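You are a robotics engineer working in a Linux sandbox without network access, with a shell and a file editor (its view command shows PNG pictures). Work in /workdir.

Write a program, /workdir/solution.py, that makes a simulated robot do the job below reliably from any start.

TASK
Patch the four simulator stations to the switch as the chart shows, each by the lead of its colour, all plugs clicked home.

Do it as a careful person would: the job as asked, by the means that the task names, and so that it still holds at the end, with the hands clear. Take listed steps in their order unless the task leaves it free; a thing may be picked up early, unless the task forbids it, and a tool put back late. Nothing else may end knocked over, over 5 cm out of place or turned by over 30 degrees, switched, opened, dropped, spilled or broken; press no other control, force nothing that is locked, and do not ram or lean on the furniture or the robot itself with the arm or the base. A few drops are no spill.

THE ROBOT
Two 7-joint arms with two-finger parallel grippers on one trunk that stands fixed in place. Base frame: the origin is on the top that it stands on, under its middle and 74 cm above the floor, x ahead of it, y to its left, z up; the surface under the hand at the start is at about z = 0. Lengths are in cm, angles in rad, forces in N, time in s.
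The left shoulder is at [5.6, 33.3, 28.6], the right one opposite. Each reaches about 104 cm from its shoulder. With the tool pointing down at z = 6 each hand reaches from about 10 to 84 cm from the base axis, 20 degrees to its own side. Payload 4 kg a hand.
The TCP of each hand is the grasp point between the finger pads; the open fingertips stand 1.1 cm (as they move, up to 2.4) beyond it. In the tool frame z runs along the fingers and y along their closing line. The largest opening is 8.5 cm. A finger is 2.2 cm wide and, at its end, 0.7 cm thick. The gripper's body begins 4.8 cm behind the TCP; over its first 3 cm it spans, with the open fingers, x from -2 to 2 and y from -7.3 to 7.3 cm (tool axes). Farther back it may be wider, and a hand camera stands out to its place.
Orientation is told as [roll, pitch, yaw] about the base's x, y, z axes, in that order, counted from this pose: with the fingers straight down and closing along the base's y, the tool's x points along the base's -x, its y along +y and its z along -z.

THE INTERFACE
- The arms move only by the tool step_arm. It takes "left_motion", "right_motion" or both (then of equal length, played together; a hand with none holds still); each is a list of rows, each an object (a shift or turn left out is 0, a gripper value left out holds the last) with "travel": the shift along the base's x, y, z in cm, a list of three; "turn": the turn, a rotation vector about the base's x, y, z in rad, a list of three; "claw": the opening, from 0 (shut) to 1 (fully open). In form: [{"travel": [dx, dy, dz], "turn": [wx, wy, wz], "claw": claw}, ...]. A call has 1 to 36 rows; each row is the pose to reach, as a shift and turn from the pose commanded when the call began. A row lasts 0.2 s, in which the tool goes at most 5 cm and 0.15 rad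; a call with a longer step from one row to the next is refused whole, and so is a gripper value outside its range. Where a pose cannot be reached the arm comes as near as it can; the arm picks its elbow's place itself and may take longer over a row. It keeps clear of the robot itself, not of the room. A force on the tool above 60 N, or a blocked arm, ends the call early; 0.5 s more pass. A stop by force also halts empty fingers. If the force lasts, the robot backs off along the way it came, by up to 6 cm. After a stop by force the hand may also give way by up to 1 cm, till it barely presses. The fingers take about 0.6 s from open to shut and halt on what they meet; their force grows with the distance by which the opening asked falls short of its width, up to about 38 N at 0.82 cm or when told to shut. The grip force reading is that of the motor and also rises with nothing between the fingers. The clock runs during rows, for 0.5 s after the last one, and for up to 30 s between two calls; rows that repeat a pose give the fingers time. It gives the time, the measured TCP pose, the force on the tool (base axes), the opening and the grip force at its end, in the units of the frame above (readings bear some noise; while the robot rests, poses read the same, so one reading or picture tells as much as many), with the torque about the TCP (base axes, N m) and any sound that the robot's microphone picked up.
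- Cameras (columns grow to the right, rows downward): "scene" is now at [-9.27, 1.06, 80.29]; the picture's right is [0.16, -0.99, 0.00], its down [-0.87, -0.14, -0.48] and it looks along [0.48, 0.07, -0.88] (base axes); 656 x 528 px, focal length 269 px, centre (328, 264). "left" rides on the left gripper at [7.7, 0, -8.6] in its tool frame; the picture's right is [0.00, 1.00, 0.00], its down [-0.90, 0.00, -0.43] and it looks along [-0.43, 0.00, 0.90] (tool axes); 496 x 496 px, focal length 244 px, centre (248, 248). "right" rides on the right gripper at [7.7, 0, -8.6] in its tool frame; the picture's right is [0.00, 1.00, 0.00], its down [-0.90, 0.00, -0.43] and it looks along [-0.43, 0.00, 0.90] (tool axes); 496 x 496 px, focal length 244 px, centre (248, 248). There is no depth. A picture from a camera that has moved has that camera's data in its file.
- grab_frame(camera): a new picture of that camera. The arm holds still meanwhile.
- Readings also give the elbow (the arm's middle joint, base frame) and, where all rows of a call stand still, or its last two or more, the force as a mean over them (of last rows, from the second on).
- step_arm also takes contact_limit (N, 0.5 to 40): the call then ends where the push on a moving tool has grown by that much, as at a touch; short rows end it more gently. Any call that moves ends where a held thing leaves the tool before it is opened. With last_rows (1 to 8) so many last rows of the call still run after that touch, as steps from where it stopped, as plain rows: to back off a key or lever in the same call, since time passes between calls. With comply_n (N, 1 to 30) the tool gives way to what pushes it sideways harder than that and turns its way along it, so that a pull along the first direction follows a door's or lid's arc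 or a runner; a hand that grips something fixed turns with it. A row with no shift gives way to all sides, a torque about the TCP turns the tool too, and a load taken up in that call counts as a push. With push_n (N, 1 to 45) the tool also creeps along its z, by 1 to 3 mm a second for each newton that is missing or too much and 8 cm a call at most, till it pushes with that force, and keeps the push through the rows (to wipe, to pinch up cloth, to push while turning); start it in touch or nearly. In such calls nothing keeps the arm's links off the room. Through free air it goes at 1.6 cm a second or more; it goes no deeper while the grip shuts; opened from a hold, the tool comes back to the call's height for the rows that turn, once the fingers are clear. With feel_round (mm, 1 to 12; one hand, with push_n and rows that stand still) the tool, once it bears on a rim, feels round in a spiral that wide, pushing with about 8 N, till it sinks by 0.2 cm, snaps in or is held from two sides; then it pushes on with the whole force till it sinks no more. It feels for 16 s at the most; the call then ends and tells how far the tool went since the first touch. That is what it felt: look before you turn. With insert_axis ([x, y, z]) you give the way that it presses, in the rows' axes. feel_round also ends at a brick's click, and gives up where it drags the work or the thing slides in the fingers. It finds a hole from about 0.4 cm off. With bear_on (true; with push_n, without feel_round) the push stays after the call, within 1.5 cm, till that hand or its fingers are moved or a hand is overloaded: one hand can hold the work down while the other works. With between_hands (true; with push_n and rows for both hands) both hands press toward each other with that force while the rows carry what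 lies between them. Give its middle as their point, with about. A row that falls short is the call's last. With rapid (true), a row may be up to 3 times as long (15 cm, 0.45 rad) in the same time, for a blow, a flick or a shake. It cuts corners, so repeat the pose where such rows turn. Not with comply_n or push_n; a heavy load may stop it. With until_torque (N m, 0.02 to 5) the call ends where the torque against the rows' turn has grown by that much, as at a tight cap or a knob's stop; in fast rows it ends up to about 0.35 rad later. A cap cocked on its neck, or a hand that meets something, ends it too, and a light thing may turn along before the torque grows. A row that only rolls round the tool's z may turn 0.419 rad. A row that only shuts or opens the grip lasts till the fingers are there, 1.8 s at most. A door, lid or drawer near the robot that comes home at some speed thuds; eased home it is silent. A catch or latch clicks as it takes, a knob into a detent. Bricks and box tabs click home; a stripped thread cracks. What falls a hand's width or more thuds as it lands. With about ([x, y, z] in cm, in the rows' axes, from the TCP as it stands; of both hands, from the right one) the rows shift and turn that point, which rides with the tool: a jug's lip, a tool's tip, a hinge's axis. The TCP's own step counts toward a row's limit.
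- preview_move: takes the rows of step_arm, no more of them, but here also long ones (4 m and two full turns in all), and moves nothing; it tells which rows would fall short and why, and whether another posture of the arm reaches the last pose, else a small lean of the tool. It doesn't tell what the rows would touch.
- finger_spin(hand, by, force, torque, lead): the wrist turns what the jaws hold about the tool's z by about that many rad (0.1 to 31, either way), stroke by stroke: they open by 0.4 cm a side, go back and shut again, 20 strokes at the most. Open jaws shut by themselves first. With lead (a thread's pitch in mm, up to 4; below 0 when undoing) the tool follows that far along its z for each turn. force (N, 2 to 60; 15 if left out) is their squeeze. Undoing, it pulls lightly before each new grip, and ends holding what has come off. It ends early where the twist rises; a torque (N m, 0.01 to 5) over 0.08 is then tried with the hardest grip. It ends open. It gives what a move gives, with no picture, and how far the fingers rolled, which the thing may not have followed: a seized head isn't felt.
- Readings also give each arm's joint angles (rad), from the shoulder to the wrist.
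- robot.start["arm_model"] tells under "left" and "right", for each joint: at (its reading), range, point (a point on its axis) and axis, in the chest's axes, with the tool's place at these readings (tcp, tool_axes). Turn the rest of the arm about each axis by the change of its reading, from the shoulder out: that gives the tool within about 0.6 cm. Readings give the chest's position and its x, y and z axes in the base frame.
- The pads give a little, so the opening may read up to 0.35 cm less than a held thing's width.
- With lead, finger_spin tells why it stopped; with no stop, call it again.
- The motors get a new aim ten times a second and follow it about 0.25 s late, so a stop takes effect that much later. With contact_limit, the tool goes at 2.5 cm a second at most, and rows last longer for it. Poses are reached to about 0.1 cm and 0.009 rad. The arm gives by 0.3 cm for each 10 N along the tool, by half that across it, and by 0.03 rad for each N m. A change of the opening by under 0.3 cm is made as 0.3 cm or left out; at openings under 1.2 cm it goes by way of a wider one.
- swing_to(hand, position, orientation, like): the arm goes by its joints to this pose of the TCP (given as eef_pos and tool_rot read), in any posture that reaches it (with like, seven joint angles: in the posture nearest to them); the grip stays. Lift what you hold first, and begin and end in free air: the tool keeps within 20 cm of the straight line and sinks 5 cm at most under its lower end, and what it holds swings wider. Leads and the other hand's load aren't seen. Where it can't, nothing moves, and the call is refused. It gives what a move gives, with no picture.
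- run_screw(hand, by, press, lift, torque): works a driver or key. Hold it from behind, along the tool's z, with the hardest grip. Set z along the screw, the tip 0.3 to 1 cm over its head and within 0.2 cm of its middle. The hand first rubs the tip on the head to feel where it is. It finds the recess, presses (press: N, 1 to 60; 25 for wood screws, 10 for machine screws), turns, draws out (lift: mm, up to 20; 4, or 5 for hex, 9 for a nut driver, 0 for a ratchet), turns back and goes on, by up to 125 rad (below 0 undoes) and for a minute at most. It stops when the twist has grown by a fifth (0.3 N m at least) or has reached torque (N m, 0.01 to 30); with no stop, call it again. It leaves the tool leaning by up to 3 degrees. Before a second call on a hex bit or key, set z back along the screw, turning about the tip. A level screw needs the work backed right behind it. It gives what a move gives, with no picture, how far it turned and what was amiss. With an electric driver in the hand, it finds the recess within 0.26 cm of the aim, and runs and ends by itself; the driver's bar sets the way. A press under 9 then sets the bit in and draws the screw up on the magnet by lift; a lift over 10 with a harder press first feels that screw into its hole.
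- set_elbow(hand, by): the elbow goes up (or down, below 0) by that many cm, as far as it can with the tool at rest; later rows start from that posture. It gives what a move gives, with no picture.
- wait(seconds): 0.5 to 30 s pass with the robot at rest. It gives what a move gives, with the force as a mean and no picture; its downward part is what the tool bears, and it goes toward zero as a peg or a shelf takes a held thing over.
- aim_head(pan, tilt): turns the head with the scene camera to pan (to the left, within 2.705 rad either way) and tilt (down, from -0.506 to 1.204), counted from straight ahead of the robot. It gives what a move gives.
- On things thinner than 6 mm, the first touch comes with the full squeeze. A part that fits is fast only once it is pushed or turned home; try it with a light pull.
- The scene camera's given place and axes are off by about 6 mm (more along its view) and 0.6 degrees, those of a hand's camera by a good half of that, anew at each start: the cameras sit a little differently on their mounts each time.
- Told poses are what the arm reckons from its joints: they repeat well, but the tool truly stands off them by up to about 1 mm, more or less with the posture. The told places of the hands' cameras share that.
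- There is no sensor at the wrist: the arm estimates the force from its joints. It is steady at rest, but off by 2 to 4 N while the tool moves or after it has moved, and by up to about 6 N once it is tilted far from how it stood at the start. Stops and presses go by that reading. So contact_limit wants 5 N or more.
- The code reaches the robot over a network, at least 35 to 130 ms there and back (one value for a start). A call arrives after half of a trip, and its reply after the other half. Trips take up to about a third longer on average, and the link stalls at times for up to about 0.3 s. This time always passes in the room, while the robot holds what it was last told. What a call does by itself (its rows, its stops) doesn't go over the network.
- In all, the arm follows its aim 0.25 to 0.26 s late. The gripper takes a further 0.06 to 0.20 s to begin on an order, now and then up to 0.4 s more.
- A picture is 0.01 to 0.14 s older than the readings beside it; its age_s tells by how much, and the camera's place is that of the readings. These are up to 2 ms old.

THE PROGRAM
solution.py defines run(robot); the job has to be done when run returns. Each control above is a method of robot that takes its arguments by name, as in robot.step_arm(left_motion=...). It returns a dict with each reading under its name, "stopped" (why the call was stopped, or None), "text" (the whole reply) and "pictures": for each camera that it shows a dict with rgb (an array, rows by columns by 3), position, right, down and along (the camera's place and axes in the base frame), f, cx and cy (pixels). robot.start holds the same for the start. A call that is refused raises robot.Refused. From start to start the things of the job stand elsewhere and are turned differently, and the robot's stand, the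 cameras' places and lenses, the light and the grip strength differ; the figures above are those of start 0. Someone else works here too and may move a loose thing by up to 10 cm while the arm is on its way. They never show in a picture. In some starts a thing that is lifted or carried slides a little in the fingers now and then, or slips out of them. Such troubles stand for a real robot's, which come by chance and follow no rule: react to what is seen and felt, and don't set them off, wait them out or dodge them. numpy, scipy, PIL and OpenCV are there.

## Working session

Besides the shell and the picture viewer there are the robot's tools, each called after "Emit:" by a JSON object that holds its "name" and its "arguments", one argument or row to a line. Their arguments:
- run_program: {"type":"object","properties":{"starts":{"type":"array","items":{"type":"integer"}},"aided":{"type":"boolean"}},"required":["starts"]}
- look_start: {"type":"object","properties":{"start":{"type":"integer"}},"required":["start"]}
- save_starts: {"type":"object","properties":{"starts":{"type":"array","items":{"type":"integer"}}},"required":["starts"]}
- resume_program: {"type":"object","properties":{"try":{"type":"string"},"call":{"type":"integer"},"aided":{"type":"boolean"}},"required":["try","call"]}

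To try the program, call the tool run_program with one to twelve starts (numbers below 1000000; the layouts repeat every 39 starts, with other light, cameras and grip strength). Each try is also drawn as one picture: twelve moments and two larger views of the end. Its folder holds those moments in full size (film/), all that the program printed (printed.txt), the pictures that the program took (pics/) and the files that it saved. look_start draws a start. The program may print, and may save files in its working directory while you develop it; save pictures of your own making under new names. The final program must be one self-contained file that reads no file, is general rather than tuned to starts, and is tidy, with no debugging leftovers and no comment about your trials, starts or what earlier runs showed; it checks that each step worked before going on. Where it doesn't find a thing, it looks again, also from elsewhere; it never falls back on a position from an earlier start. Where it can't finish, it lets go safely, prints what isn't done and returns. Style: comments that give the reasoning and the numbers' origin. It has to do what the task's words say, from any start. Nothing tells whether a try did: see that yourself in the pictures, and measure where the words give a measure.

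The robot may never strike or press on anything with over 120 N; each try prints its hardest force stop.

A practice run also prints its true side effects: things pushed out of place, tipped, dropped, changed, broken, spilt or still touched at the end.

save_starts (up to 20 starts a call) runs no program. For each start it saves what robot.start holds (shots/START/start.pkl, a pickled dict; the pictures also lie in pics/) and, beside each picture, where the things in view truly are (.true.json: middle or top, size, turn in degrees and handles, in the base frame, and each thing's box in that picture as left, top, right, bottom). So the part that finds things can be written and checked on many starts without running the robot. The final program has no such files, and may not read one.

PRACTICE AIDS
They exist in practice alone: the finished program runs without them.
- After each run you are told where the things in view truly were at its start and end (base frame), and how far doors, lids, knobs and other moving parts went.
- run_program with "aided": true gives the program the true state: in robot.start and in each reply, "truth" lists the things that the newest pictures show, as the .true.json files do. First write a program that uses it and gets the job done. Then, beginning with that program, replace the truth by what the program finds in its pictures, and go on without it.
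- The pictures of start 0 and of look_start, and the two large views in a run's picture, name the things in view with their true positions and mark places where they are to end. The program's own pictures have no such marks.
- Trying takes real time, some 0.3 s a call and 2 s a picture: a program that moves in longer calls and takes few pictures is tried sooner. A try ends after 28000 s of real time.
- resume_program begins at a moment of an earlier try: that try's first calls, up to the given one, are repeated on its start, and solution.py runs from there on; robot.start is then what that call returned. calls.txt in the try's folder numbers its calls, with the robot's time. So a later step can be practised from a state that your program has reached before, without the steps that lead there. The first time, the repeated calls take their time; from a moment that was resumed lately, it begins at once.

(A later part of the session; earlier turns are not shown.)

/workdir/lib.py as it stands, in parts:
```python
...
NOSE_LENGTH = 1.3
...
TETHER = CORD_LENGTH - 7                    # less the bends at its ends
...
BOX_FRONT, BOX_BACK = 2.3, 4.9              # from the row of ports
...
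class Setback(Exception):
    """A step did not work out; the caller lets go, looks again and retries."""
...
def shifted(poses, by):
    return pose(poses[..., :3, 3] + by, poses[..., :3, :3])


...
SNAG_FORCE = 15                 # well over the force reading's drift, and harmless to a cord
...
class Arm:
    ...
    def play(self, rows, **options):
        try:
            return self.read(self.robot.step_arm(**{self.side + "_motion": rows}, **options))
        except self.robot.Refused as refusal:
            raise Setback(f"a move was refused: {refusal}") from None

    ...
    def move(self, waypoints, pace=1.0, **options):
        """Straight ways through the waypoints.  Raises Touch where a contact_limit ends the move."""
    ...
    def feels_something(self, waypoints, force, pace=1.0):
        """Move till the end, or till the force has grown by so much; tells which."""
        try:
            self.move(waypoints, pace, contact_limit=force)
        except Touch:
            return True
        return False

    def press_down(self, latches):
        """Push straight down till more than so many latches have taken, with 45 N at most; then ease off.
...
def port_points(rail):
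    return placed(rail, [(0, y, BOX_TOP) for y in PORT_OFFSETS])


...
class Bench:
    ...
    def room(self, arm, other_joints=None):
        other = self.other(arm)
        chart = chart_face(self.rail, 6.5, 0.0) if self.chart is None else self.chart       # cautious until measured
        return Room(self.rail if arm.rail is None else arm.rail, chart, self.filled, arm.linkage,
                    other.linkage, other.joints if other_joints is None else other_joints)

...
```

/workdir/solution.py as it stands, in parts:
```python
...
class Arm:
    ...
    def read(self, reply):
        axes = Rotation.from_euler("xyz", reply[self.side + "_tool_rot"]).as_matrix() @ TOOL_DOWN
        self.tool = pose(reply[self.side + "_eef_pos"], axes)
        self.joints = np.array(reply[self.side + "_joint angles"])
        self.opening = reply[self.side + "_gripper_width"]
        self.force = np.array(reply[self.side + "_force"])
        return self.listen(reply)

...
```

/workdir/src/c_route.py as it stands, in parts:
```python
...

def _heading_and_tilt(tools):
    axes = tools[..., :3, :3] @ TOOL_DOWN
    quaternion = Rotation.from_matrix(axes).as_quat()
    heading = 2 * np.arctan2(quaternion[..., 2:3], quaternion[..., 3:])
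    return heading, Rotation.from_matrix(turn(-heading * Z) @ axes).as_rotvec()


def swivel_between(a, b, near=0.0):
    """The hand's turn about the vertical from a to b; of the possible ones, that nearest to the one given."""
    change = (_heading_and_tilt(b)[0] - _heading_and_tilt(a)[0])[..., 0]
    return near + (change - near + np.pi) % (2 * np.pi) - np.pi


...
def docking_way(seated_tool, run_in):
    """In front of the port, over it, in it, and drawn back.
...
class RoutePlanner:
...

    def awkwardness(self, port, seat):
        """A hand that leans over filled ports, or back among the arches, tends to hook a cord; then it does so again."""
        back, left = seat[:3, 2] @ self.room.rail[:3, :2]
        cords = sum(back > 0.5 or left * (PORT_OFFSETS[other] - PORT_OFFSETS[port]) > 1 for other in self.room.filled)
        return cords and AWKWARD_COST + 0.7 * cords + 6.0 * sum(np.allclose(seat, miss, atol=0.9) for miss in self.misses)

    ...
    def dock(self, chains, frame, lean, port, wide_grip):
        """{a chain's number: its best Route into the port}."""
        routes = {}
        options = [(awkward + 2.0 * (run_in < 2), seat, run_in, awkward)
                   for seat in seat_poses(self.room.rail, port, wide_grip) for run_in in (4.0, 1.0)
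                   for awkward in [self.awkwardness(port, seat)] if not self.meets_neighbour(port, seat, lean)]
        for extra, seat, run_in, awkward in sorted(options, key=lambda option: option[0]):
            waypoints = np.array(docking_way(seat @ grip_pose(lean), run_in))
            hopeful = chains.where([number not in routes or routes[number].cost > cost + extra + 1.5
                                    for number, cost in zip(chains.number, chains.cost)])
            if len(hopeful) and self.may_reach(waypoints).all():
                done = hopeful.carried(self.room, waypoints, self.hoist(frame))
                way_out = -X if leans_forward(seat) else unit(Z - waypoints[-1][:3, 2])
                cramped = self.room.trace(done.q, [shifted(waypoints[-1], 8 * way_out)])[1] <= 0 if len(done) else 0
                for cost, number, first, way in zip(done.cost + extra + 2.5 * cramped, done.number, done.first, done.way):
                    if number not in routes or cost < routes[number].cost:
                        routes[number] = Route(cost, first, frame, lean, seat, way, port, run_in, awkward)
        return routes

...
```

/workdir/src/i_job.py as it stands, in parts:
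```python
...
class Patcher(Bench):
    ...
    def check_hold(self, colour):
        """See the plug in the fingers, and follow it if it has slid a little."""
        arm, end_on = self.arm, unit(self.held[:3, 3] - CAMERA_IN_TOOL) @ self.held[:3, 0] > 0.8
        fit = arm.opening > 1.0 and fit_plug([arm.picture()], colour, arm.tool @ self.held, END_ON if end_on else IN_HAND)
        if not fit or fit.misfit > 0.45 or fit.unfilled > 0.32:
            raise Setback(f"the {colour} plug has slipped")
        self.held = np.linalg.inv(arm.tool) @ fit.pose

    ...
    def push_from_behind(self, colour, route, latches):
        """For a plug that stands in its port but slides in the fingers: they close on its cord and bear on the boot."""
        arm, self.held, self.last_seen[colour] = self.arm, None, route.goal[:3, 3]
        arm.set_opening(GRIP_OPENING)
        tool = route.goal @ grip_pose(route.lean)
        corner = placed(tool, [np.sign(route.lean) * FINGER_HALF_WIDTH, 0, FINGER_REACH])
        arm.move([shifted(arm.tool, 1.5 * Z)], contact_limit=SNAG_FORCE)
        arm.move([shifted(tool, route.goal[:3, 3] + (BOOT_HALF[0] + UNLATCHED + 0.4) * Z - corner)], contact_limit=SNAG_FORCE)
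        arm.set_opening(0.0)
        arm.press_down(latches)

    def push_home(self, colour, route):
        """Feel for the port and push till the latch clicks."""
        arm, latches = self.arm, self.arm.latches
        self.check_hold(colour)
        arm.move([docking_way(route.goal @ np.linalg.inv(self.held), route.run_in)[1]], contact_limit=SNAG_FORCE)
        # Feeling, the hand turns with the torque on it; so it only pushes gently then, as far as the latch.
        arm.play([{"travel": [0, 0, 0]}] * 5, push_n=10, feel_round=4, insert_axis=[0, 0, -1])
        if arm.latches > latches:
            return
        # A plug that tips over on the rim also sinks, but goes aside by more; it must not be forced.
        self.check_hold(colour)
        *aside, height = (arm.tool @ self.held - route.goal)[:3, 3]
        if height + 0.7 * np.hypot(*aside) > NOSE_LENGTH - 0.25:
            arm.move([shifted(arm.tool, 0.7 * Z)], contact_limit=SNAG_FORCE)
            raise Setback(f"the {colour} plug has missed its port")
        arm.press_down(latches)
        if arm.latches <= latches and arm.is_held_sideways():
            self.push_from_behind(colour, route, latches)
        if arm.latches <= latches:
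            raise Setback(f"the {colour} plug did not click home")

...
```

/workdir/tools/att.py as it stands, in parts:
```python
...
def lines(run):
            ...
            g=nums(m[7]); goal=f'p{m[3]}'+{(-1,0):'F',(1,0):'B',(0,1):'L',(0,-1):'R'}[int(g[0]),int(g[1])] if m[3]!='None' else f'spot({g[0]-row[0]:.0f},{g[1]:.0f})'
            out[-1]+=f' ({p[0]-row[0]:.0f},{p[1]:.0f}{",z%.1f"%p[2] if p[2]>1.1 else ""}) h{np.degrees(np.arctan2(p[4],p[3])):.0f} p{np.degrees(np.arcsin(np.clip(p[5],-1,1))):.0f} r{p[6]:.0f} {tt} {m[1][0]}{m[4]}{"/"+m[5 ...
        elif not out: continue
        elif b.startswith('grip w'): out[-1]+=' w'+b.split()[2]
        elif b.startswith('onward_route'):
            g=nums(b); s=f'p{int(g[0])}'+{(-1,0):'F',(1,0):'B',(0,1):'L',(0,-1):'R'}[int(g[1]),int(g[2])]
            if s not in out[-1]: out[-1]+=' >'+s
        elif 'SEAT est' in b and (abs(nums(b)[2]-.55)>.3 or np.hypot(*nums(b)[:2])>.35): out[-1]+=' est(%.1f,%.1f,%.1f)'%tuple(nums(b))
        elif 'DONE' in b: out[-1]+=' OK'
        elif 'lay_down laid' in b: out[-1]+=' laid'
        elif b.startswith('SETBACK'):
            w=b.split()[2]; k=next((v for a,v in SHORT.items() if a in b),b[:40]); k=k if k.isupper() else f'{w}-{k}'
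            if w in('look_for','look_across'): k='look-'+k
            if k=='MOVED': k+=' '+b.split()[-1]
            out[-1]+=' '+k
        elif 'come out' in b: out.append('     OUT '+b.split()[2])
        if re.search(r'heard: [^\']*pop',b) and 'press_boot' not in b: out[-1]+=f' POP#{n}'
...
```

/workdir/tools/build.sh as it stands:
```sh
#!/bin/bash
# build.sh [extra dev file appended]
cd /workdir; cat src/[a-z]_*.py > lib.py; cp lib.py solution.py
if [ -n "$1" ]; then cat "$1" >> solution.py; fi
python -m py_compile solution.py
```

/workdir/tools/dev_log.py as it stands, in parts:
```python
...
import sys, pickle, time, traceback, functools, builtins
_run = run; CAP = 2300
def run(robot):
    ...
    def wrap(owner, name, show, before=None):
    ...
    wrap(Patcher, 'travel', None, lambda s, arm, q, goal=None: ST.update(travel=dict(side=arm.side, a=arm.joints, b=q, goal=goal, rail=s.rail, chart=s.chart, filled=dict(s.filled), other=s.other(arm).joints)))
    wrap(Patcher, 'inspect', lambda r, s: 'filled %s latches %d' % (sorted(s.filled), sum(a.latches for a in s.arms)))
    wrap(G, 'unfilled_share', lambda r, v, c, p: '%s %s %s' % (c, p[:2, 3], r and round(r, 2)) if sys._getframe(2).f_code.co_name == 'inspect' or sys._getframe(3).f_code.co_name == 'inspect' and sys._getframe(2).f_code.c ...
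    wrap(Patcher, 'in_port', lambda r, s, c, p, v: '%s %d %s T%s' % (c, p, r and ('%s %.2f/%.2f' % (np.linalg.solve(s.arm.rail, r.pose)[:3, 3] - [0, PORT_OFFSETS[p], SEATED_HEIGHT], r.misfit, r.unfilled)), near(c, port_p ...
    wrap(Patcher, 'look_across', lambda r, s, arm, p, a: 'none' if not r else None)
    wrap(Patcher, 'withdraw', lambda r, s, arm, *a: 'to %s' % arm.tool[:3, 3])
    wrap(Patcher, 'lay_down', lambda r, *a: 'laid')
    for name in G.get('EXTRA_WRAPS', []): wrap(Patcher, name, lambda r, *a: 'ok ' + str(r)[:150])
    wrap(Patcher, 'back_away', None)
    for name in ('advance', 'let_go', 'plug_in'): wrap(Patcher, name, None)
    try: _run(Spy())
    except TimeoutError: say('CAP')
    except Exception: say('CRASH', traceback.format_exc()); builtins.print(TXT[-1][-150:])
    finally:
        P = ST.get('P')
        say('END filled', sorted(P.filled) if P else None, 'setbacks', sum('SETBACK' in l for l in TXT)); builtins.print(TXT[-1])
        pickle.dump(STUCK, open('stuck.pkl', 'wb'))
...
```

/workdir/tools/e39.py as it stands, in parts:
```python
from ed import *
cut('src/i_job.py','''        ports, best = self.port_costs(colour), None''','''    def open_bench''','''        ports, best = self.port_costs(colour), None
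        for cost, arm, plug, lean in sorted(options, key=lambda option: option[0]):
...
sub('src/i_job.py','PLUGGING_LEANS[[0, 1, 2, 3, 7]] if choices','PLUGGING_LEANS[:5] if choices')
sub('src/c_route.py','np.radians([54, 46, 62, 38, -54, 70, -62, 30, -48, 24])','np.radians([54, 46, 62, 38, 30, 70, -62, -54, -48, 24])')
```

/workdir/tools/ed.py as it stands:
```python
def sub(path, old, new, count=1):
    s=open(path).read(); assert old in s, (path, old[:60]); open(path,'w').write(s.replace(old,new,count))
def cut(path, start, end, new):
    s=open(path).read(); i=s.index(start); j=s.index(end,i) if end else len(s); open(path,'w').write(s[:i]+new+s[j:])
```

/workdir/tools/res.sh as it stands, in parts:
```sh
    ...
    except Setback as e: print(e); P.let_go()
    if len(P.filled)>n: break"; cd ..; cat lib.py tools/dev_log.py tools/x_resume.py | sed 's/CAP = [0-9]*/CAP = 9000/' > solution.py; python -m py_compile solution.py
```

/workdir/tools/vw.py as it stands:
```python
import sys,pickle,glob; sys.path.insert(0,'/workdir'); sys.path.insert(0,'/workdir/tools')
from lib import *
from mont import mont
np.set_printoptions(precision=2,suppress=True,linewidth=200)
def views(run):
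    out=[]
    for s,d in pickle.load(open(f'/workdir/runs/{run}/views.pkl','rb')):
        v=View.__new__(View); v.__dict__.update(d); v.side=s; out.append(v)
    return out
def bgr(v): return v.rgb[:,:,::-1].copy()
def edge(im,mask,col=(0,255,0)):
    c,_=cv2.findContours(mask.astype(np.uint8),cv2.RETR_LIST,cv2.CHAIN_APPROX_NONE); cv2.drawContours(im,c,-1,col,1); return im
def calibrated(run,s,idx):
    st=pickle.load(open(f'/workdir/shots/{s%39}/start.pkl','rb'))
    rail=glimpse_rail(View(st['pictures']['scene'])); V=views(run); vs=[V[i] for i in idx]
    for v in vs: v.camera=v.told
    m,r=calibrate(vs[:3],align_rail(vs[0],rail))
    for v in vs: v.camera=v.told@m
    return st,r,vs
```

```bash
cd /workdir; cat > tools/e40.py <<'EOF'
from ed import *
sub('src/c_route.py', '''def _heading_and_tilt(tools):''', '''def wrapped(angle):
    return (angle + np.pi) % (2 * np.pi) - np.pi


def _heading_and_tilt(tools):''')
sub('src/c_route.py', '''    return near + (change - near + np.pi) % (2 * np.pi) - np.pi
''', '''    return near + wrapped(change - near)
''')
sub('src/c_route.py', '''    def awkwardness(self, port, seat):''', '''    def winding(self, frame, port, swivels):
        """The cost of swivels that wind the cord round the fingers, till it is so short that it pulls its first plug out.

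        That takes over half a turn of the plug against the line from the anchor.  If the plug
        points back along that line, there is no telling on which side the cord passes it.
        """
        if self.anchor is None:
            return 0.0
        anchor, goal = port_points(self.room.rail)[[self.anchor, port]]
        start, end, nose = [np.arctan2(-v[1], -v[0]) for v in (frame[:3, 3] - anchor, goal - anchor, np.cross(frame[:3, 1], Z))]
        bend, spare = wrapped(nose - start), TETHER - np.linalg.norm(goal - anchor)
        wound = (abs(bend) < 2.6) & (np.abs(bend + swivels - (end - start)) > 3.6)
        return wound * (6.0 + 3.0 * max(10 - spare, 0))         # a turn round the fingers takes up 10 cm

    def awkwardness(self, port, seat):''')
sub('src/c_route.py', '''                for cost, number, first, way in zip(done.cost + extra + 2.5 * cramped, done.number, done.first, done.way):
''', '''                costs = done.cost + extra + 2.5 * cramped + self.winding(frame, port, done.way[:, 0])
                for cost, number, first, way in zip(costs, done.number, done.first, done.way):
''')
cut('src/i_job.py', '    def push_home(self, colour, route):', '        arm.press_down(latches)\n        if arm.latches <= latches and', '''    def finds_port(self, colour, route):
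        """Feel for the port from just over it; tells whether the nose has gone in."""
        arm, latches = self.arm, self.arm.latches
        # Feeling, the hand turns with the torque on it; so it only pushes gently then, as far as the latch.
        arm.play([{"travel": [0, 0, 0]}] * 5, push_n=10, feel_round=4, insert_axis=[0, 0, -1])
        if arm.latches > latches:
            return True
        # A plug that tips over on the rim also sinks, but goes aside by more; it must not be forced.
        self.check_hold(colour)
        *aside, height = (arm.tool @ self.held - route.goal)[:3, 3]
        found = height + 0.7 * np.hypot(*aside) < NOSE_LENGTH - 0.25
        if not found:
            arm.move([shifted(arm.tool, 0.7 * Z)], contact_limit=SNAG_FORCE)
        return found

    def sweep_port(self, route):
        """The nose may have ridden over a cord on the port: it skims the box from the front and shoves that cord behind."""
        skimming = shifted(route.goal @ np.linalg.inv(self.held), (NOSE_LENGTH + 0.08) * Z)
        front = shifted(skimming, (0.6 - BOX_FRONT) * X)
        self.arm.move([shifted(front, 0.7 * Z), front], contact_limit=SNAG_FORCE)
        if not self.arm.feels_something([shifted(skimming, 0.6 * X)], 8):
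            self.arm.move([shifted(skimming, 0.1 * Z)], contact_limit=SNAG_FORCE)

    def push_home(self, colour, route):
        """Feel for the port and push till the latch clicks."""
        arm, latches = self.arm, self.arm.latches
        self.check_hold(colour)
        arm.move([docking_way(route.goal @ np.linalg.inv(self.held), route.run_in)[1]], contact_limit=SNAG_FORCE)
        if not self.finds_port(colour, route):
            self.sweep_port(route)
            if not self.finds_port(colour, route):
                raise Setback(f"the {colour} plug has missed its port")
        if arm.latches > latches:
            return
''')
EOF
cat tools/ed.py; cp -r src old/src_037b; PYTHONPATH=tools python tools/e40.py; sed -n 308,352p src/i_job.py; grep -h -B3 -A6 "missed its port" runs/037_start28/log.txt | cut -c1-260 | sed -n 12,60p
```

```text
def sub(path, old, new, count=1):
    s=open(path).read(); assert old in s, (path, old[:60]); open(path,'w').write(s.replace(old,new,count))
def cut(path, start, end, new):
    s=open(path).read(); i=s.index(start); j=s.index(end,i) if end else len(s); open(path,'w').write(s[:i]+new+s[j:])
        arm.press_down(latches)

    def finds_port(self, colour, route):
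        """Feel for the port from just over it; tells whether the nose has gone in."""
        arm, latches = self.arm, self.arm.latches
        # Feeling, the hand turns with the torque on it; so it only pushes gently then, as far as the latch.
        arm.play([{"travel": [0, 0, 0]}] * 5, push_n=10, feel_round=4, insert_axis=[0, 0, -1])
        if arm.latches > latches:
            return True
        # A plug that tips over on the rim also sinks, but goes aside by more; it must not be forced.
        self.check_hold(colour)
        *aside, height = (arm.tool @ self.held - route.goal)[:3, 3]
        found = height + 0.7 * np.hypot(*aside) < NOSE_LENGTH - 0.25
        if not found:
            arm.move([shifted(arm.tool, 0.7 * Z)], contact_limit=SNAG_FORCE)
        return found

    def sweep_port(self, route):
        """The nose may have ridden over a cord on the port: it skims the box from the front and shoves that cord behind."""
        skimming = shifted(route.goal @ np.linalg.inv(self.held), (NOSE_LENGTH + 0.08) * Z)
        front = shifted(skimming, (0.6 - BOX_FRONT) * X)
        self.arm.move([shifted(front, 0.7 * Z), front], contact_limit=SNAG_FORCE)
        if not self.arm.feels_something([shifted(skimming, 0.6 * X)], 8):
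            self.arm.move([shifted(skimming, 0.1 * Z)], contact_limit=SNAG_FORCE)

    def push_home(self, colour, route):
        """Feel for the port and push till the latch clicks."""
        arm, latches = self.arm, self.arm.latches
        self.check_hold(colour)
        arm.move([docking_way(route.goal @ np.linalg.inv(self.held), route.run_in)[1]], contact_limit=SNAG_FORCE)
        if not self.finds_port(colour, route):
            self.sweep_port(route)
            if not self.finds_port(colour, route):
                raise Setback(f"the {colour} plug has missed its port")
        if arm.latches > latches:
            return
        arm.press_down(latches)
        if arm.latches <= latches and arm.is_held_sideways():
            self.push_from_behind(colour, route, latches)
        if arm.latches <= latches:
            raise Setback(f"the {colour} plug did not click home")

    def plug_in(self, colour, frame, route):
        arm, route = self.arm, self.onward_route(colour, frame, route)
        self.misses.append(route.goal)
1676.7 #628 v154     step_arm {'push_n': 10, 'feel_round': 4, 'insert_axis': [0, 0, -1]} None ['the right tool went since the first touch: [-0.12, 0.77, -0.35]'] ['F[ 0.5 -1.   8.7] at[30.05 27.05 10.52] w1.40']
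1676.7 #628 v154     SEAT est [0.02 0.95 1.49]
1676.7 #629 v155 check_hold tip[0.55 0.04 0.72] lean24.2 mis 0.07/0.03 at [31.81 27.11  8.27] T[(array([31.9, 27.1,  8.1]), -88, 0, 9.9)] (0.1s)
1677.7 #630 v155 SETBACK in push_home : the purple plug has missed its port  mis 0.07/0.03
1697.0 #635 v155 withdraw to [ 8.66 15.66  6.04] (0.0s)
1712.6 #644 v158 look_for purple right ['[12.45 15.87  0.7 ] nose[-0.75  0.67 -0.  ] roll-0'] T[(array([11.7, 16.3,  0.7]), -132, 90, 1.3)] (1.2s)
1712.6 #644 v158 way_to_port right plug[12. 16.] port 1 lean 30 roll -0.00 cost 16.7 [-1. -0.] way[0.73 0.   0.  ] (0.7s)
1727.4 #649 v159 look_again [12.4  15.82  0.8 ] nose[-0.75  0.67 -0.  ] roll180 mis 0.12/0.07 (0.8s)
1731.4 #651 v160 look_again [12.38 15.8   0.82] nose[-0.75  0.67 -0.01] roll180 mis 0.13/0.08 (0.7s)
1734.7 #653 v160 grip w 1.40 tip[ 0.32 -0.    0.67] lean30.1 (1.6s)
--
1762.2 #660 v162     step_arm {'push_n': 10, 'feel_round': 4, 'insert_axis': [0, 0, -1]} None ['the right tool went since the first touch: [-0.25, -0.69, -0.49]'] ['F[ 5.4 -0.1  8.6] at[29.72 25.61 10.49] w1.40']
1762.2 #660 v162     SEAT est [-0.12 -0.6   1.33]
1762.2 #661 v163 check_hold tip[0.53 0.06 0.69] lean30.0 mis 0.12/0.04 at [31.67 25.58  8.34] T[(array([32. , 25.6,  8.1]), -93, 10, 10.0)] (0.1s)
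1763.4 #662 v163 SETBACK in push_home : the purple plug has missed its port  mis 0.12/0.04
1790.2 #668 v163 withdraw to [ 0.28 14.55 16.2 ] (0.0s)
1804.4 #676 v166 look_for purple right ['[12.4  16.04  0.74] nose[-0.88  0.47 -0.  ] roll-180'] T[(array([11.6, 16.4,  0.7]), -118, 90, 1.3)] (1.1s)
1804.4 #676 v166 way_to_port right plug[12. 16.] port 1 lean 30 roll 0.00 cost 22.9 [-1. -0.] way[0.49 0.   0.  ] (0.6s)
1804.4 #676 v166 way_to_spot right plug[12. 16.] port None lean 62 roll 0.00 cost 13.8 [20.28 22.21  0.65] nose[0. 1. 0.] roll0 way[-1.09  0.    0.  ] (1.4s)
1819.8 #680 v167 look_again [12.38 16.03  0.76] nose[-0.88  0.47 -0.  ] roll180 mis 0.10/0.05 (0.5s)
1823.5 #682 v168 look_again [12.36 16.02  0.78] nose[-0.88  0.47 -0.  ] roll180 mis 0.10/0.06 (0.8s)
--
1857.5 #691 v170     step_arm {'push_n': 10, 'feel_round': 4, 'insert_axis': [0, 0, -1]} None ['the right tool went since the first touch: [0.07, 0.47, -0.36]'] ['F[-0.6 -1.3  9.9] at[29.99 26.59 10.63] w1.40']
1857.5 #691 v170     SEAT est [0.11 0.54 1.44]
1857.5 #692 v171 check_hold tip[0.3  0.03 0.64] lean30.0 mis 0.07/0.02 at [31.89 26.68  8.25] T[(array([32. , 26.7,  8.1]), -87, 1, 9.9)] (0.1s)
1858.6 #693 v171 SETBACK in push_home : the purple plug has missed its port  mis 0.07/0.02
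1885.6 #699 v171 withdraw to [-1.   15.13 16.14] (0.0s)
1896.6 #705 v174 look_for purple right ['[12.43 16.15  0.68] nose[-0.91  0.41 -0.  ] roll-0'] T[(array([11.6, 16.4,  0.7]), -114, 90, 1.3)] (1.1s)
1896.6 #705 v174 way_to_port right plug[12. 16.] port 1 lean 30 roll -0.00 cost 29.4 [-1. -0.] way[0.42 0.   0.  ] (0.7s)
1896.6 #705 v174 way_to_spot right plug[12. 16.] port None lean 62 roll -0.00 cost 13.8 [20.28 22.21  0.65] nose[0. 1. 0.] roll0 way[-1.15  0.    0.  ] (1.5s)
1902.1 #708 v175 look_again [12.4  16.13  0.71] nose[-0.91  0.4  -0.  ] roll-0 mis 0.11/0.06 (0.6s)
1906.0 #710 v176 look_again [12.37 16.1   0.77] nose[-0.92  0.4  -0.  ] roll180 mis 0.11/0.06 (1.0s)
--
1990.8 #740 v183     step_arm {'push_n': 10, 'feel_round': 4, 'insert_axis': [0, 0, -1]} None ['the right tool went since the first touch: [-0.11, -0.93, -0.26]'] ['F[-0.9 -0.9  7.7] at[29.95 25.28 10.66] w1.40']
1990.8 #740 v183     SEAT est [-0.08 -1.02  1.39]
1990.8 #741 v184 check_hold tip[0.4  0.01 0.77] lean23.6 mis 0.06/0.03 at [31.69 25.11  8.23] T[(array([31.6, 25.1,  8.1]), -94, 3, 10.0)] (0.1s)
1991.9 #742 v184 SETBACK in push_home : the purple plug has missed its port  mis 0.06/0.03
2013.5 #748 v184 withdraw to [11.22 20.5  16.04] (0.0s)
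2025.8 #755 v187 look_for purple right ['[20.81 22.81  0.72] nose[-0.5   0.86 -0.  ] roll180'] T[(array([20.3, 23.4,  0.7]), -150, 90, 1.3)] (1.1s)
2025.8 #755 v187 way_to_port right plug[21. 23.] port 1 lean 30 roll -0.26 cost 24.9 [-1. -0.] way[0.9 0.  0. ] (0.6s)
2025.8 #755 v187 way_to_spot right plug[21. 23.] port None lean -80 roll -0.00 cost 19.4 [13.3  18.69  0.65] nose[-0.92  0.38  0.  ] roll0 way[0.65 0.   0.  ] (7.0s)
2047.2 #760 v188 look_again [20.81 22.81  0.72] nose[-0.5   0.86 -0.  ] roll180 mis 0.11/0.06 (0.5s)
2050.9 #762 v189 look_again [20.74 22.78  0.77] nose[-0.5   0.86 -0.  ] roll-180 mis 0.15/0.08 (0.6s)
--
2082.9 #772 v191     step_arm {'push_n': 10, 'feel_round': 4, 'insert_axis': [0, 0, -1]} None ['the right tool went since the first touch: [-0.14, 0.11, -0.19]'] ['F[ 0.7 -4.1 10.8] at[29.57 26.38 10.78] w1.40']
2082.9 #772 v191     SEAT est [-0.06  0.12  1.61]
2082.9 #773 v192 check_hold tip[0.33 0.02 0.9 ] lean29.5 mis 0.07/0.03 at [31.73 26.28  8.44] T[(array([31.7, 26.3,  8.3]), -92, 3, 10.2)] (0.1s)
2084.0 #774 v192 SETBACK in push_home : the purple plug has missed its port  mis 0.07/0.03
2106.6 #780 v192 withdraw to [ 8.41 21.04 16.29] (0.0s)
```

```bash
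cd /workdir/tools; cat sv.py | head -30; python sv.py '037_start28:153,154,161,162,169,170' 3 1.0
```

```text
# sv.py RUN 'idx list (1-based as in the log: vN = picture N)' cols scale [crop x0,y0,x1,y1]
from vw import *
ims=[]
cols=int(sys.argv[2]); k=float(sys.argv[3]); crop=eval(sys.argv[4]) if len(sys.argv)>4 else (0,0,496,496)
for item in sys.argv[1].split(';'):
    run,idx=item.split(':'); V=views(run)
    for i in eval('['+idx+']'):
        im=bgr(V[i-1 if i>0 else i])[crop[1]:crop[3],crop[0]:crop[2]]
        im=cv2.resize(im,None,fx=k,fy=k,interpolation=cv2.INTER_AREA if k<1 else cv2.INTER_CUBIC); cv2.putText(im,f'{run[9:]}:{i}',(3,14),0,.5,(0,0,255),2); ims.append(im)
mont(ims,cols,'/workdir/v/a.png')
```

View /workdir/v/a.png

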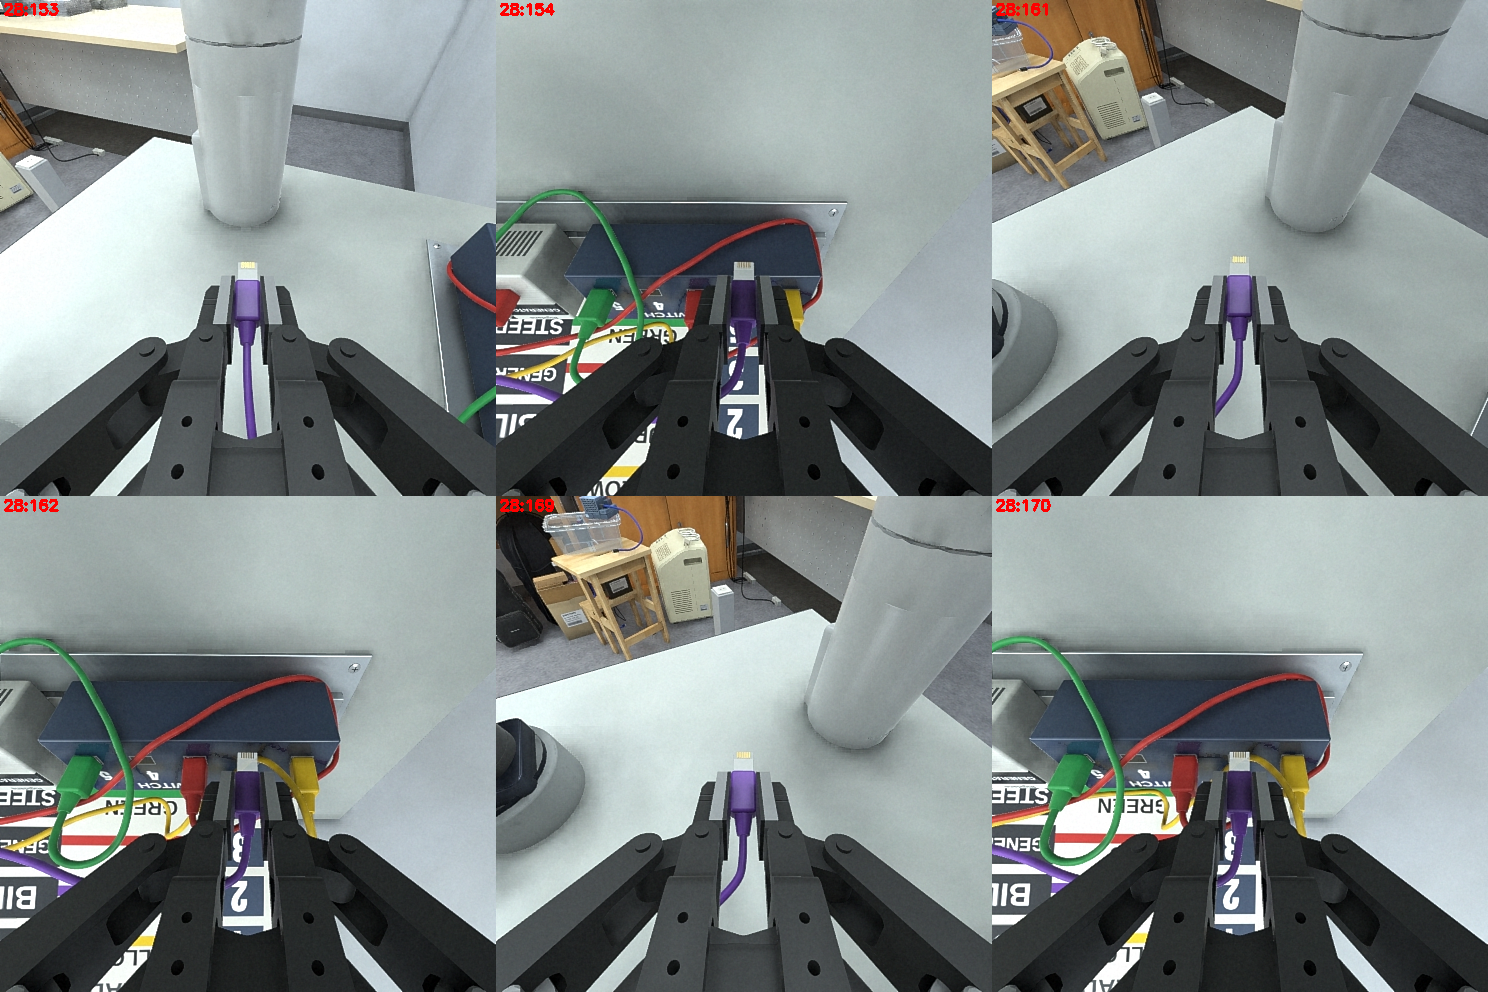

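```bash
cd /workdir; python - <<'EOF'
import sys; sys.path.insert(0,'tools')
from ed import *
sub('tools/dev_log.py', "    wrap(Patcher, 'back_away', None)", "    wrap(Patcher, 'back_away', None); wrap(Patcher, 'sweep_port', lambda r, s, R: 'SWEPT %s F%s' % ((s.arm.tool @ s.held - R.goal)[:3, 3], s.arm.force)); wrap(Patcher, 'finds_port', None)")
sub('tools/att.py', "        elif 'DONE' in b:", "        elif 'SWEPT' in b: out[-1]+=' sweep'\n        elif 'DONE' in b:")
EOF
tools/build.sh tools/dev_log.py; sed -i 's/CAP = 2300/CAP = 260/' solution.py
python - <<'EOF'
s=open('/workdir/solution.py').read()
s=s.replace("        if not self.finds_port(colour, route):\n            self.sweep_port(route)","        if True:\n            self.sweep_port(route)")
open('/workdir/solution.py','w').write(s)
EOF
nproc
```

```text
2
```

Emit:
{"name": "run_program", "arguments": {
  "starts": [2,8,13,19],
  "aided": true
}}

```text
start 2: the program ran to its end; ended at 260 s after 125 calls; force stops 0; side effects: none; picture: runs/038_start2/film.png
truly, at the start (base frame, cm): red patch lead middle [25.7, 26.7, 0.3]; red network plug middle [26.2, 11.9, 0.7], turned -175.0 degrees; red network plug middle [28.5, 15.3, 0.7], turned 171.0 degrees; yellow patch lead middle [22.6, -10.7, 0.3]; yellow network plug middle [24.8, 3.0, 0.7], turned -32.0 degrees; yellow network plug middle [28.4, 0.8, 0.7], turned -32.0 degrees; green patch lead middle [23.5, 22.9, 1.6]; green network plug middle [13.9, 13.2, 0.7], turned -158.0 degrees; green network plug middle [18.7, 10.4, 0.7], turned 156.0 degrees; purple patch lead middle [16.5, -16.7, 0.3]; purple network plug middle [14.8, -3.2, 0.7], turned -1.0 degrees; purple network plug middle [19.0, -3.3, 0.7], turned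 -1.0 degrees; patch chart middle [56.2, 5.2, 13.3], turned -89.0 degrees
truly, at the end (base frame, cm): red patch lead middle [25.7, 26.7, 0.3]; red network plug middle [26.2, 11.9, 0.7], turned -174.0 degrees; red network plug middle [28.5, 15.3, 0.7], turned 171.0 degrees; yellow patch lead middle [22.6, -10.7, 0.3]; yellow network plug middle [24.8, 3.0, 0.7], turned -32.0 degrees; yellow network plug middle [28.4, 0.8, 0.7], turned -32.0 degrees; green patch lead middle [31.6, 4.2, 8.0]; green network plug middle [36.7, -7.4, 6.8], turned 90.0 degrees; green network plug middle [36.7, 11.0, 6.8], turned -90.0 degrees; purple patch lead middle [16.5, -16.7, 0.3]; purple network plug middle [14.8, -3.2, 0.7], turned -1.0 degrees; purple network plug middle [19.0, -3.3, 0.7], turned -1.0 degrees; patch chart middle [56.2, 5.2, 13.3], turned -89.0 degrees; orange cloth middle [29.7, -40.3, 1.9], its own corners [[22.6, -34.1, 2.8], [27.4, -40.0, 0.1], [25.6, -46.3, 0.1], [36.6, -33.2, 0.1]], 27% lying open
 260.4 #126 v32 END filled [4, 7] setbacks 1

start 8: the program ran to its end; ended at 272 s after 123 calls; force stops 0; side effects: none; picture: runs/038_start8/film.png
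truly, at the start (base frame, cm): red patch lead middle [34.3, 32.0, 0.3]; red network plug middle [31.1, 18.7, 0.7], turned 175.0 degrees; red network plug middle [35.3, 18.4, 0.7], turned 175.0 degrees; yellow patch lead middle [32.5, -9.5, 0.3]; yellow network plug middle [29.8, 4.0, 0.7], turned 3.0 degrees; yellow network plug middle [34.0, 4.2, 0.7], turned 3.0 degrees; green patch lead middle [19.8, 28.7, 0.3]; green network plug middle [21.9, 15.2, 0.7], turned -162.0 degrees; green network plug middle [25.9, 16.5, 0.7], turned -162.0 degrees; purple patch lead middle [26.2, -1.3, 0.3]; purple network plug middle [27.0, 10.1, 0.7], turned 15.0 degrees; purple network plug middle [31.0, 11.2, 0.7], turned 15.0 degrees; patch chart middle [61.1, 15.4, 13.3], turned -89.0 degrees
truly, at the end (base frame, cm): red patch lead middle [40.0, 19.9, 8.1]; red network plug middle [28.7, 12.4, 0.8], turned 149.0 degrees; red network plug middle [41.7, 8.8, 6.8], turned 90.0 degrees; yellow patch lead middle [32.5, -9.5, 0.3]; yellow network plug middle [29.8, 4.0, 0.7], turned 3.0 degrees; yellow network plug middle [34.0, 4.2, 0.7], turned 3.0 degrees; green patch lead middle [19.8, 28.7, 0.3]; green network plug middle [21.9, 15.2, 0.7], turned -162.0 degrees; green network plug middle [25.9, 16.5, 0.7], turned -162.0 degrees; purple patch lead middle [26.2, -1.3, 0.3]; purple network plug middle [26.9, 10.1, 0.7], turned 16.0 degrees; purple network plug middle [31.0, 11.2, 0.7], turned 14.0 degrees; teal caddy middle [33.4, -67.5, 1.4], turned -90.0 degrees; lens brush middle [29.9, -52.0, 4.8], turned -90.0 degrees; air duster can middle [23.3, -52.0, 5.0], turned -90.0 degrees; small spray bottle middle [36.6, -52.0, 5.0], turned -90.0 degrees
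 271.7 #124 v32 END filled [5] setbacks 1

start 13: the program ran to its end; ended at 260 s after 134 calls; force stops 0; side effects: net lead red a is still touched; picture: runs/038_start13/film.png
truly, at the start (base frame, cm): red patch lead middle [23.9, 26.5, 0.4]; red network plug middle [21.5, 12.7, 0.7], turned 175.0 degrees; red network plug middle [25.7, 13.4, 0.7], turned 178.0 degrees; yellow patch lead middle [21.1, -12.3, 0.3]; yellow network plug middle [18.5, 1.2, 0.7], turned 2.0 degrees; yellow network plug middle [22.7, 1.4, 0.7], turned 2.0 degrees; green patch lead middle [18.7, 27.0, 0.3]; green network plug middle [10.5, 16.2, 0.7], turned 152.0 degrees; green network plug middle [14.1, 14.0, 0.7], turned 158.0 degrees; purple patch lead middle [16.1, -7.0, 0.4]; purple network plug middle [8.4, 4.3, 0.7], turned 25.0 degrees; purple network plug middle [12.2, 6.1, 0.7], turned 25.0 degrees; patch chart middle [51.4, 5.9, 13.3], turned -88.0 degrees
truly, at the end (base frame, cm): red patch lead middle [24.2, 28.2, 3.8]; red network plug middle [22.4, 15.6, 8.8], turned 172.0 degrees; red network plug middle [19.0, 17.1, 1.2], turned 153.0 degrees; yellow patch lead middle [21.1, -12.3, 0.3]; yellow network plug middle [18.5, 1.2, 0.7], turned 2.0 degrees; yellow network plug middle [22.7, 1.4, 0.7], turned 2.0 degrees; green patch lead middle [18.7, 27.0, 0.3]; green network plug middle [10.5, 16.2, 0.7], turned 152.0 degrees; green network plug middle [14.1, 14.0, 0.7], turned 157.0 degrees; purple patch lead middle [16.1, -7.0, 0.4]; purple network plug middle [8.4, 4.3, 0.7], turned 25.0 degrees; purple network plug middle [12.2, 6.1, 0.7], turned 25.0 degrees; patch chart middle [51.4, 5.9, 13.3], turned -88.0 degrees
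 260.3 #135 v36 END filled [] setbacks 2

start 19: the program ran to its end; ended at 261 s after 123 calls; force stops 0; side effects: none; picture: runs/038_start19/film.png
truly, at the start (base frame, cm): red patch lead middle [35.1, 29.4, 0.3]; red network plug middle [30.0, 16.8, 0.7], turned 167.0 degrees; red network plug middle [34.1, 15.7, 0.7], turned 167.0 degrees; yellow patch lead middle [28.8, -15.1, 0.4]; yellow network plug middle [30.2, -0.5, 0.7], turned -8.0 degrees; yellow network plug middle [33.9, -3.7, 0.7], turned -6.0 degrees; green patch lead middle [29.5, 24.8, 0.4]; green network plug middle [20.6, 15.1, 0.7], turned 150.0 degrees; green network plug middle [23.5, 12.0, 0.7], turned 146.0 degrees; purple patch lead middle [29.1, -16.1, 0.5]; purple network plug middle [21.2, -4.4, 0.7], turned 25.0 degrees; purple network plug middle [25.3, -3.4, 0.7], turned 31.0 degrees; patch chart middle [60.1, 10.7, 13.3], turned -87.0 degrees
truly, at the end (base frame, cm): red patch lead middle [39.2, 23.7, 4.6]; red network plug middle [31.4, 9.4, 0.7], turned 128.0 degrees; red network plug middle [41.7, 17.8, 6.8], turned 91.0 degrees; yellow patch lead middle [28.8, -15.1, 0.4]; yellow network plug middle [30.2, -0.5, 0.7], turned -8.0 degrees; yellow network plug middle [33.9, -3.7, 0.7], turned -6.0 degrees; green patch lead middle [31.5, 23.3, 0.4]; green network plug middle [20.6, 15.3, 0.7], turned 137.0 degrees; green network plug middle [23.4, 12.1, 0.7], turned 136.0 degrees; purple patch lead middle [29.1, -16.1, 0.5]; purple network plug middle [21.2, -4.4, 0.7], turned 25.0 degrees; purple network plug middle [25.3, -3.4, 0.7], turned 31.0 degrees; patch chart middle [60.1, 10.7, 13.3], turned -87.0 degrees; lens brush middle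 [29.9, -57.0, 4.8], turned -90.0 degrees; air duster can middle [23.3, -57.0, 5.0], turned -90.0 degrees; small spray bottle middle [36.6, -57.0, 5.0], turned -90.0 degrees
 261.2 #124 v35 END filled [2] setbacks 1
```

Emit:
{"name": "run_program", "arguments": {
  "starts": [3,9,17],
  "aided": true
}}

```text
start 3: the program ran to its end; ended at 264 s after 145 calls; force stops 0; side effects: net lead red b is still touched; picture: runs/039_start3/film.png
truly, at the start (base frame, cm): red patch lead middle [29.5, 26.1, 0.3]; red network plug middle [25.5, 13.2, 0.7], turned 167.0 degrees; red network plug middle [29.6, 12.3, 0.7], turned 167.0 degrees; yellow patch lead middle [31.2, -16.7, 0.3]; yellow network plug middle [28.2, -4.6, 0.7], turned 1.0 degrees; yellow network plug middle [30.2, -2.3, 0.7], turned 6.0 degrees; green patch lead middle [17.6, 32.3, 0.3]; green network plug middle [16.8, 18.6, 0.7], turned -174.0 degrees; green network plug middle [21.0, 19.1, 0.7], turned -174.0 degrees; purple patch lead middle [22.0, -12.9, 0.3]; purple network plug middle [14.7, -0.6, 0.7], turned 28.0 degrees; purple network plug middle [19.1, -0.4, 0.7], turned 30.0 degrees; patch chart middle [56.2, 7.8, 13.3], turned -92.0 degrees
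truly, at the end (base frame, cm): red patch lead middle [35.3, 25.5, 6.6]; red network plug middle [24.6, 16.9, 9.0], turned -56.0 degrees; yellow patch lead middle [31.2, -16.7, 0.3]; yellow network plug middle [28.2, -4.6, 0.7], turned 1.0 degrees; yellow network plug middle [30.2, -2.3, 0.7], turned 6.0 degrees; green patch lead middle [17.6, 32.3, 0.3]; green network plug middle [16.8, 18.6, 0.7], turned -174.0 degrees; green network plug middle [21.0, 19.1, 0.7], turned -174.0 degrees; purple patch lead middle [22.0, -12.9, 0.3]; purple network plug middle [14.7, -0.6, 0.7], turned 28.0 degrees; purple network plug middle [19.1, -0.4, 0.7], turned 30.0 degrees; patch chart middle [56.2, 7.8, 13.3], turned -92.0 degrees
 264.3 #146 v40 END filled [2] setbacks 3

start 9: the program ran to its end; ended at 265 s after 133 calls; force stops 0; side effects: none; picture: runs/039_start9/film.png
truly, at the start (base frame, cm): red patch lead middle [32.9, 32.3, 0.3]; red network plug middle [31.2, 19.0, 0.7], turned 175.0 degrees; red network plug middle [35.4, 18.7, 0.7], turned 175.0 degrees; yellow patch lead middle [27.7, 0.0, 0.3]; yellow network plug middle [30.1, 13.5, 0.7], turned -19.0 degrees; yellow network plug middle [34.1, 12.2, 0.7], turned -19.0 degrees; green patch lead middle [31.6, 40.5, 0.2]; green network plug middle [28.1, 27.2, 0.7], turned 174.0 degrees; green network plug middle [32.3, 26.8, 0.7], turned 174.0 degrees; purple patch lead middle [32.4, -13.7, 0.3]; purple network plug middle [28.2, -0.7, 0.7], turned 10.0 degrees; purple network plug middle [32.3, 0.0, 0.7], turned 10.0 degrees; patch chart middle [61.9, 19.7, 13.3], turned -90.0 degrees; orange cloth middle [34.7, -35.3, 1.9], its own corners [[27.6, -29.1, 2.8], [32.4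, -35.0, 0.1], [30.6, -41.3, 0.1], [41.6, -28.2, 0.1]], 27% lying open
truly, at the end (base frame, cm): red patch lead middle [34.8, 29.9, 4.9]; red network plug middle [29.7, 17.1, 0.7], turned 166.0 degrees; red network plug middle [41.7, 22.8, 6.8], turned -91.0 degrees; yellow patch lead middle [27.7, 0.0, 0.3]; yellow network plug middle [30.1, 13.5, 0.7], turned -19.0 degrees; yellow network plug middle [34.1, 12.2, 0.7], turned -19.0 degrees; green patch lead middle [31.6, 40.5, 0.2]; green network plug middle [28.1, 27.2, 0.7], turned 174.0 degrees; green network plug middle [32.3, 26.8, 0.7], turned 174.0 degrees; purple patch lead middle [32.4, -13.7, 0.3]; purple network plug middle [28.2, -0.7, 0.7], turned 10.0 degrees; purple network plug middle [32.3, 0.0, 0.7], turned 10.0 degrees; teal caddy middle [33.3, -67.5, 1.4], turned -90.0 degrees; lens brush middle [29.9, -52.0, 4.8], turned -90.0 degrees; air duster can middle [23.3, -52.0, 5.0], turned -90.0 degrees; small spray bottle middle [36.6, -52.0, 5.0], turned -90.0 degrees
 264.5 #134 v35 END filled [2] setbacks 1

start 17: the program ran to its end; ended at 260 s after 127 calls; force stops 0; side effects: none; picture: runs/039_start17/film.png
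truly, at the start (base frame, cm): red patch lead middle [22.7, 26.6, 0.3]; red network plug middle [20.5, 13.1, 0.7], turned 179.0 degrees; red network plug middle [24.7, 13.0, 0.7], turned 180.0 degrees; yellow patch lead middle [20.1, -12.2, 0.3]; yellow network plug middle [20.5, 1.4, 0.7], turned -7.0 degrees; yellow network plug middle [24.6, 0.7, 0.7], turned -15.0 degrees; green patch lead middle [19.8, 38.2, 0.3]; green network plug middle [12.7, 26.5, 0.7], turned 153.0 degrees; green network plug middle [16.5, 25.0, 0.7], turned 159.0 degrees; purple patch lead middle [14.0, -8.6, 0.3]; purple network plug middle [12.5, 5.2, 0.7], turned -1.0 degrees; purple network plug middle [16.5, 4.6, 0.7], turned -5.0 degrees; patch chart middle [51.6, 18.2, 13.3], turned -86.0 degrees
truly, at the end (base frame, cm): red patch lead middle [22.8, 26.6, 0.3]; red network plug middle [20.5, 13.1, 0.7], turned 179.0 degrees; red network plug middle [24.7, 13.0, 0.7], turned 180.0 degrees; yellow patch lead middle [20.1, -12.2, 0.3]; yellow network plug middle [20.5, 1.4, 0.7], turned -7.0 degrees; yellow network plug middle [24.6, 0.7, 0.7], turned -15.0 degrees; green patch lead middle [24.3, 18.8, 3.4]; green network plug middle [5.0, 22.2, 0.7], turned 83.0 degrees; green network plug middle [31.7, 16.0, 6.8], turned -90.0 degrees; purple patch lead middle [14.0, -8.6, 0.3]; purple network plug middle [12.5, 5.2, 0.7], turned -1.0 degrees; purple network plug middle [16.5, 4.6, 0.7], turned -5.0 degrees; teal caddy middle [23.4, -67.5, 1.4], turned -90.0 degrees; swab tube middle [33.3, -52.0, 4.0], turned -90.0 degrees; small spray bottle middle [26.6, -52.0, 5.0], turned -90.0 degrees; lens brush middle [19.9, -52.0, 4.8], turned -90.0 degrees
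 260.5 #128 v30 END filled [4] setbacks 1
```

```bash
cd /workdir; ls -l --time-style=full-iso runs/03[89]*/log.txt; grep -h -A2 SWEPT runs/03[89]*/log.txt | cut -c1-230
```

```text
-rw-r--r-- 1 agent agent 4464 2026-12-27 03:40:42.108514119 +0000 runs/038_start13/log.txt
-rw-r--r-- 1 agent agent 4308 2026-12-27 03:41:06.880950583 +0000 runs/038_start19/log.txt
-rw-r--r-- 1 agent agent 5188 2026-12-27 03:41:46.666610771 +0000 runs/038_start2/log.txt
-rw-r--r-- 1 agent agent 4020 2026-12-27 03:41:03.348773473 +0000 runs/038_start8/log.txt
-rw-r--r-- 1 agent agent 3839 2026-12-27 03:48:26.314541721 +0000 runs/039_start17/log.txt
-rw-r--r-- 1 agent agent 5871 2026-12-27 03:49:05.945118478 +0000 runs/039_start3/log.txt
-rw-r--r-- 1 agent agent 5132 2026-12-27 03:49:09.628848099 +0000 runs/039_start9/log.txt
 116.3 #66 v22 sweep_port SWEPT [ 0.01 -0.01  1.48] F[ 2.3 -2.5  5. ] (0.0s)
 123.2 #67 v22     step_arm {'push_n': 10, 'feel_round': 4, 'insert_axis': [0, 0, -1]} stopped in row 5 (right hand): it sank and bears again, or is held from two sides; the commanded pose is now the measured one ['the right tool 
 123.2 #67 v22     SEAT est [0.18 0.06 0.53]
--
 128.4 #72 v24 sweep_port SWEPT [-0.01 -0.03  1.5 ] F[-0.2 -1.9  0.3] (0.0s)
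 135.8 #73 v24     step_arm {'push_n': 10, 'feel_round': 4, 'insert_axis': [0, 0, -1]} stopped in row 5 (right hand): it sank and bears again, or is held from two sides; the commanded pose is now the measured one ['the right tool 
 135.8 #73 v24     SEAT est [ 0.03 -0.16  0.49]
--
 235.4 #117 v31 sweep_port SWEPT [-0.06 -0.    1.43] F[-0.6  0.   0. ] (0.0s)
 252.8 #118 v31     step_arm {'push_n': 10, 'feel_round': 4, 'insert_axis': [0, 0, -1]} None ['the right tool went since the first touch: [-0.16, 0.07, -0.56]'] ['F[-1.1 -1.5  8.6] at[34.38 -7.37  9.38] w1.41']
 252.8 #118 v31     SEAT est [-0.1   0.03  0.35]
--
 205.3 #98 v29 sweep_port SWEPT [ 0.04 -0.03  1.56] F[ 1.  -1.1  2.3] (0.0s)
 218.6 #99 v29     step_arm {'push_n': 10, 'feel_round': 4, 'insert_axis': [0, 0, -1]} stopped in row 5 (right hand): it sank and bears again, or is held from two sides; the commanded pose is now the measured one ['the right tool 
 218.6 #99 v29     SEAT est [-0.31 -0.02  0.49]
--
 223.2 #109 v27 sweep_port SWEPT [ 0.06 -0.01  1.46] F[0.7 1.7 0. ] (0.0s)
 228.8 #110 v27     step_arm {'push_n': 10, 'feel_round': 4, 'insert_axis': [0, 0, -1]} stopped in row 5 (left hand): it sank and bears again, or is held from two sides; the commanded pose is now the measured one ['the left tool w
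 228.8 #110 v27     SEAT est [ 0.07 -0.    0.46]
--
 193.3 #111 v34 sweep_port SWEPT [-0.03 -0.    1.5 ] F[-0.3 -0.4  2.5] (0.0s)
 196.4 #112 v34     step_arm {'push_n': 10, 'feel_round': 4, 'insert_axis': [0, 0, -1]} stopped in row 5 (right hand): it sank and bears again, or is held from two sides; the commanded pose is now the measured one ['the right tool
 196.4 #112 v34     SEAT est [0.03 0.06 0.44]
--
 216.0 #115 v32 sweep_port SWEPT [-0.01  0.02  1.51] F[ 1.5 -0.7 -0.7] (0.0s)
 220.8 #116 v32     step_arm {'push_n': 10, 'feel_round': 4, 'insert_axis': [0, 0, -1]} stopped in row 5 (left hand): it sank and bears again, or is held from two sides; the commanded pose is now the measured one ['the left tool w
 220.8 #116 v32     SEAT est [ 0.21 -0.15  0.54]
```

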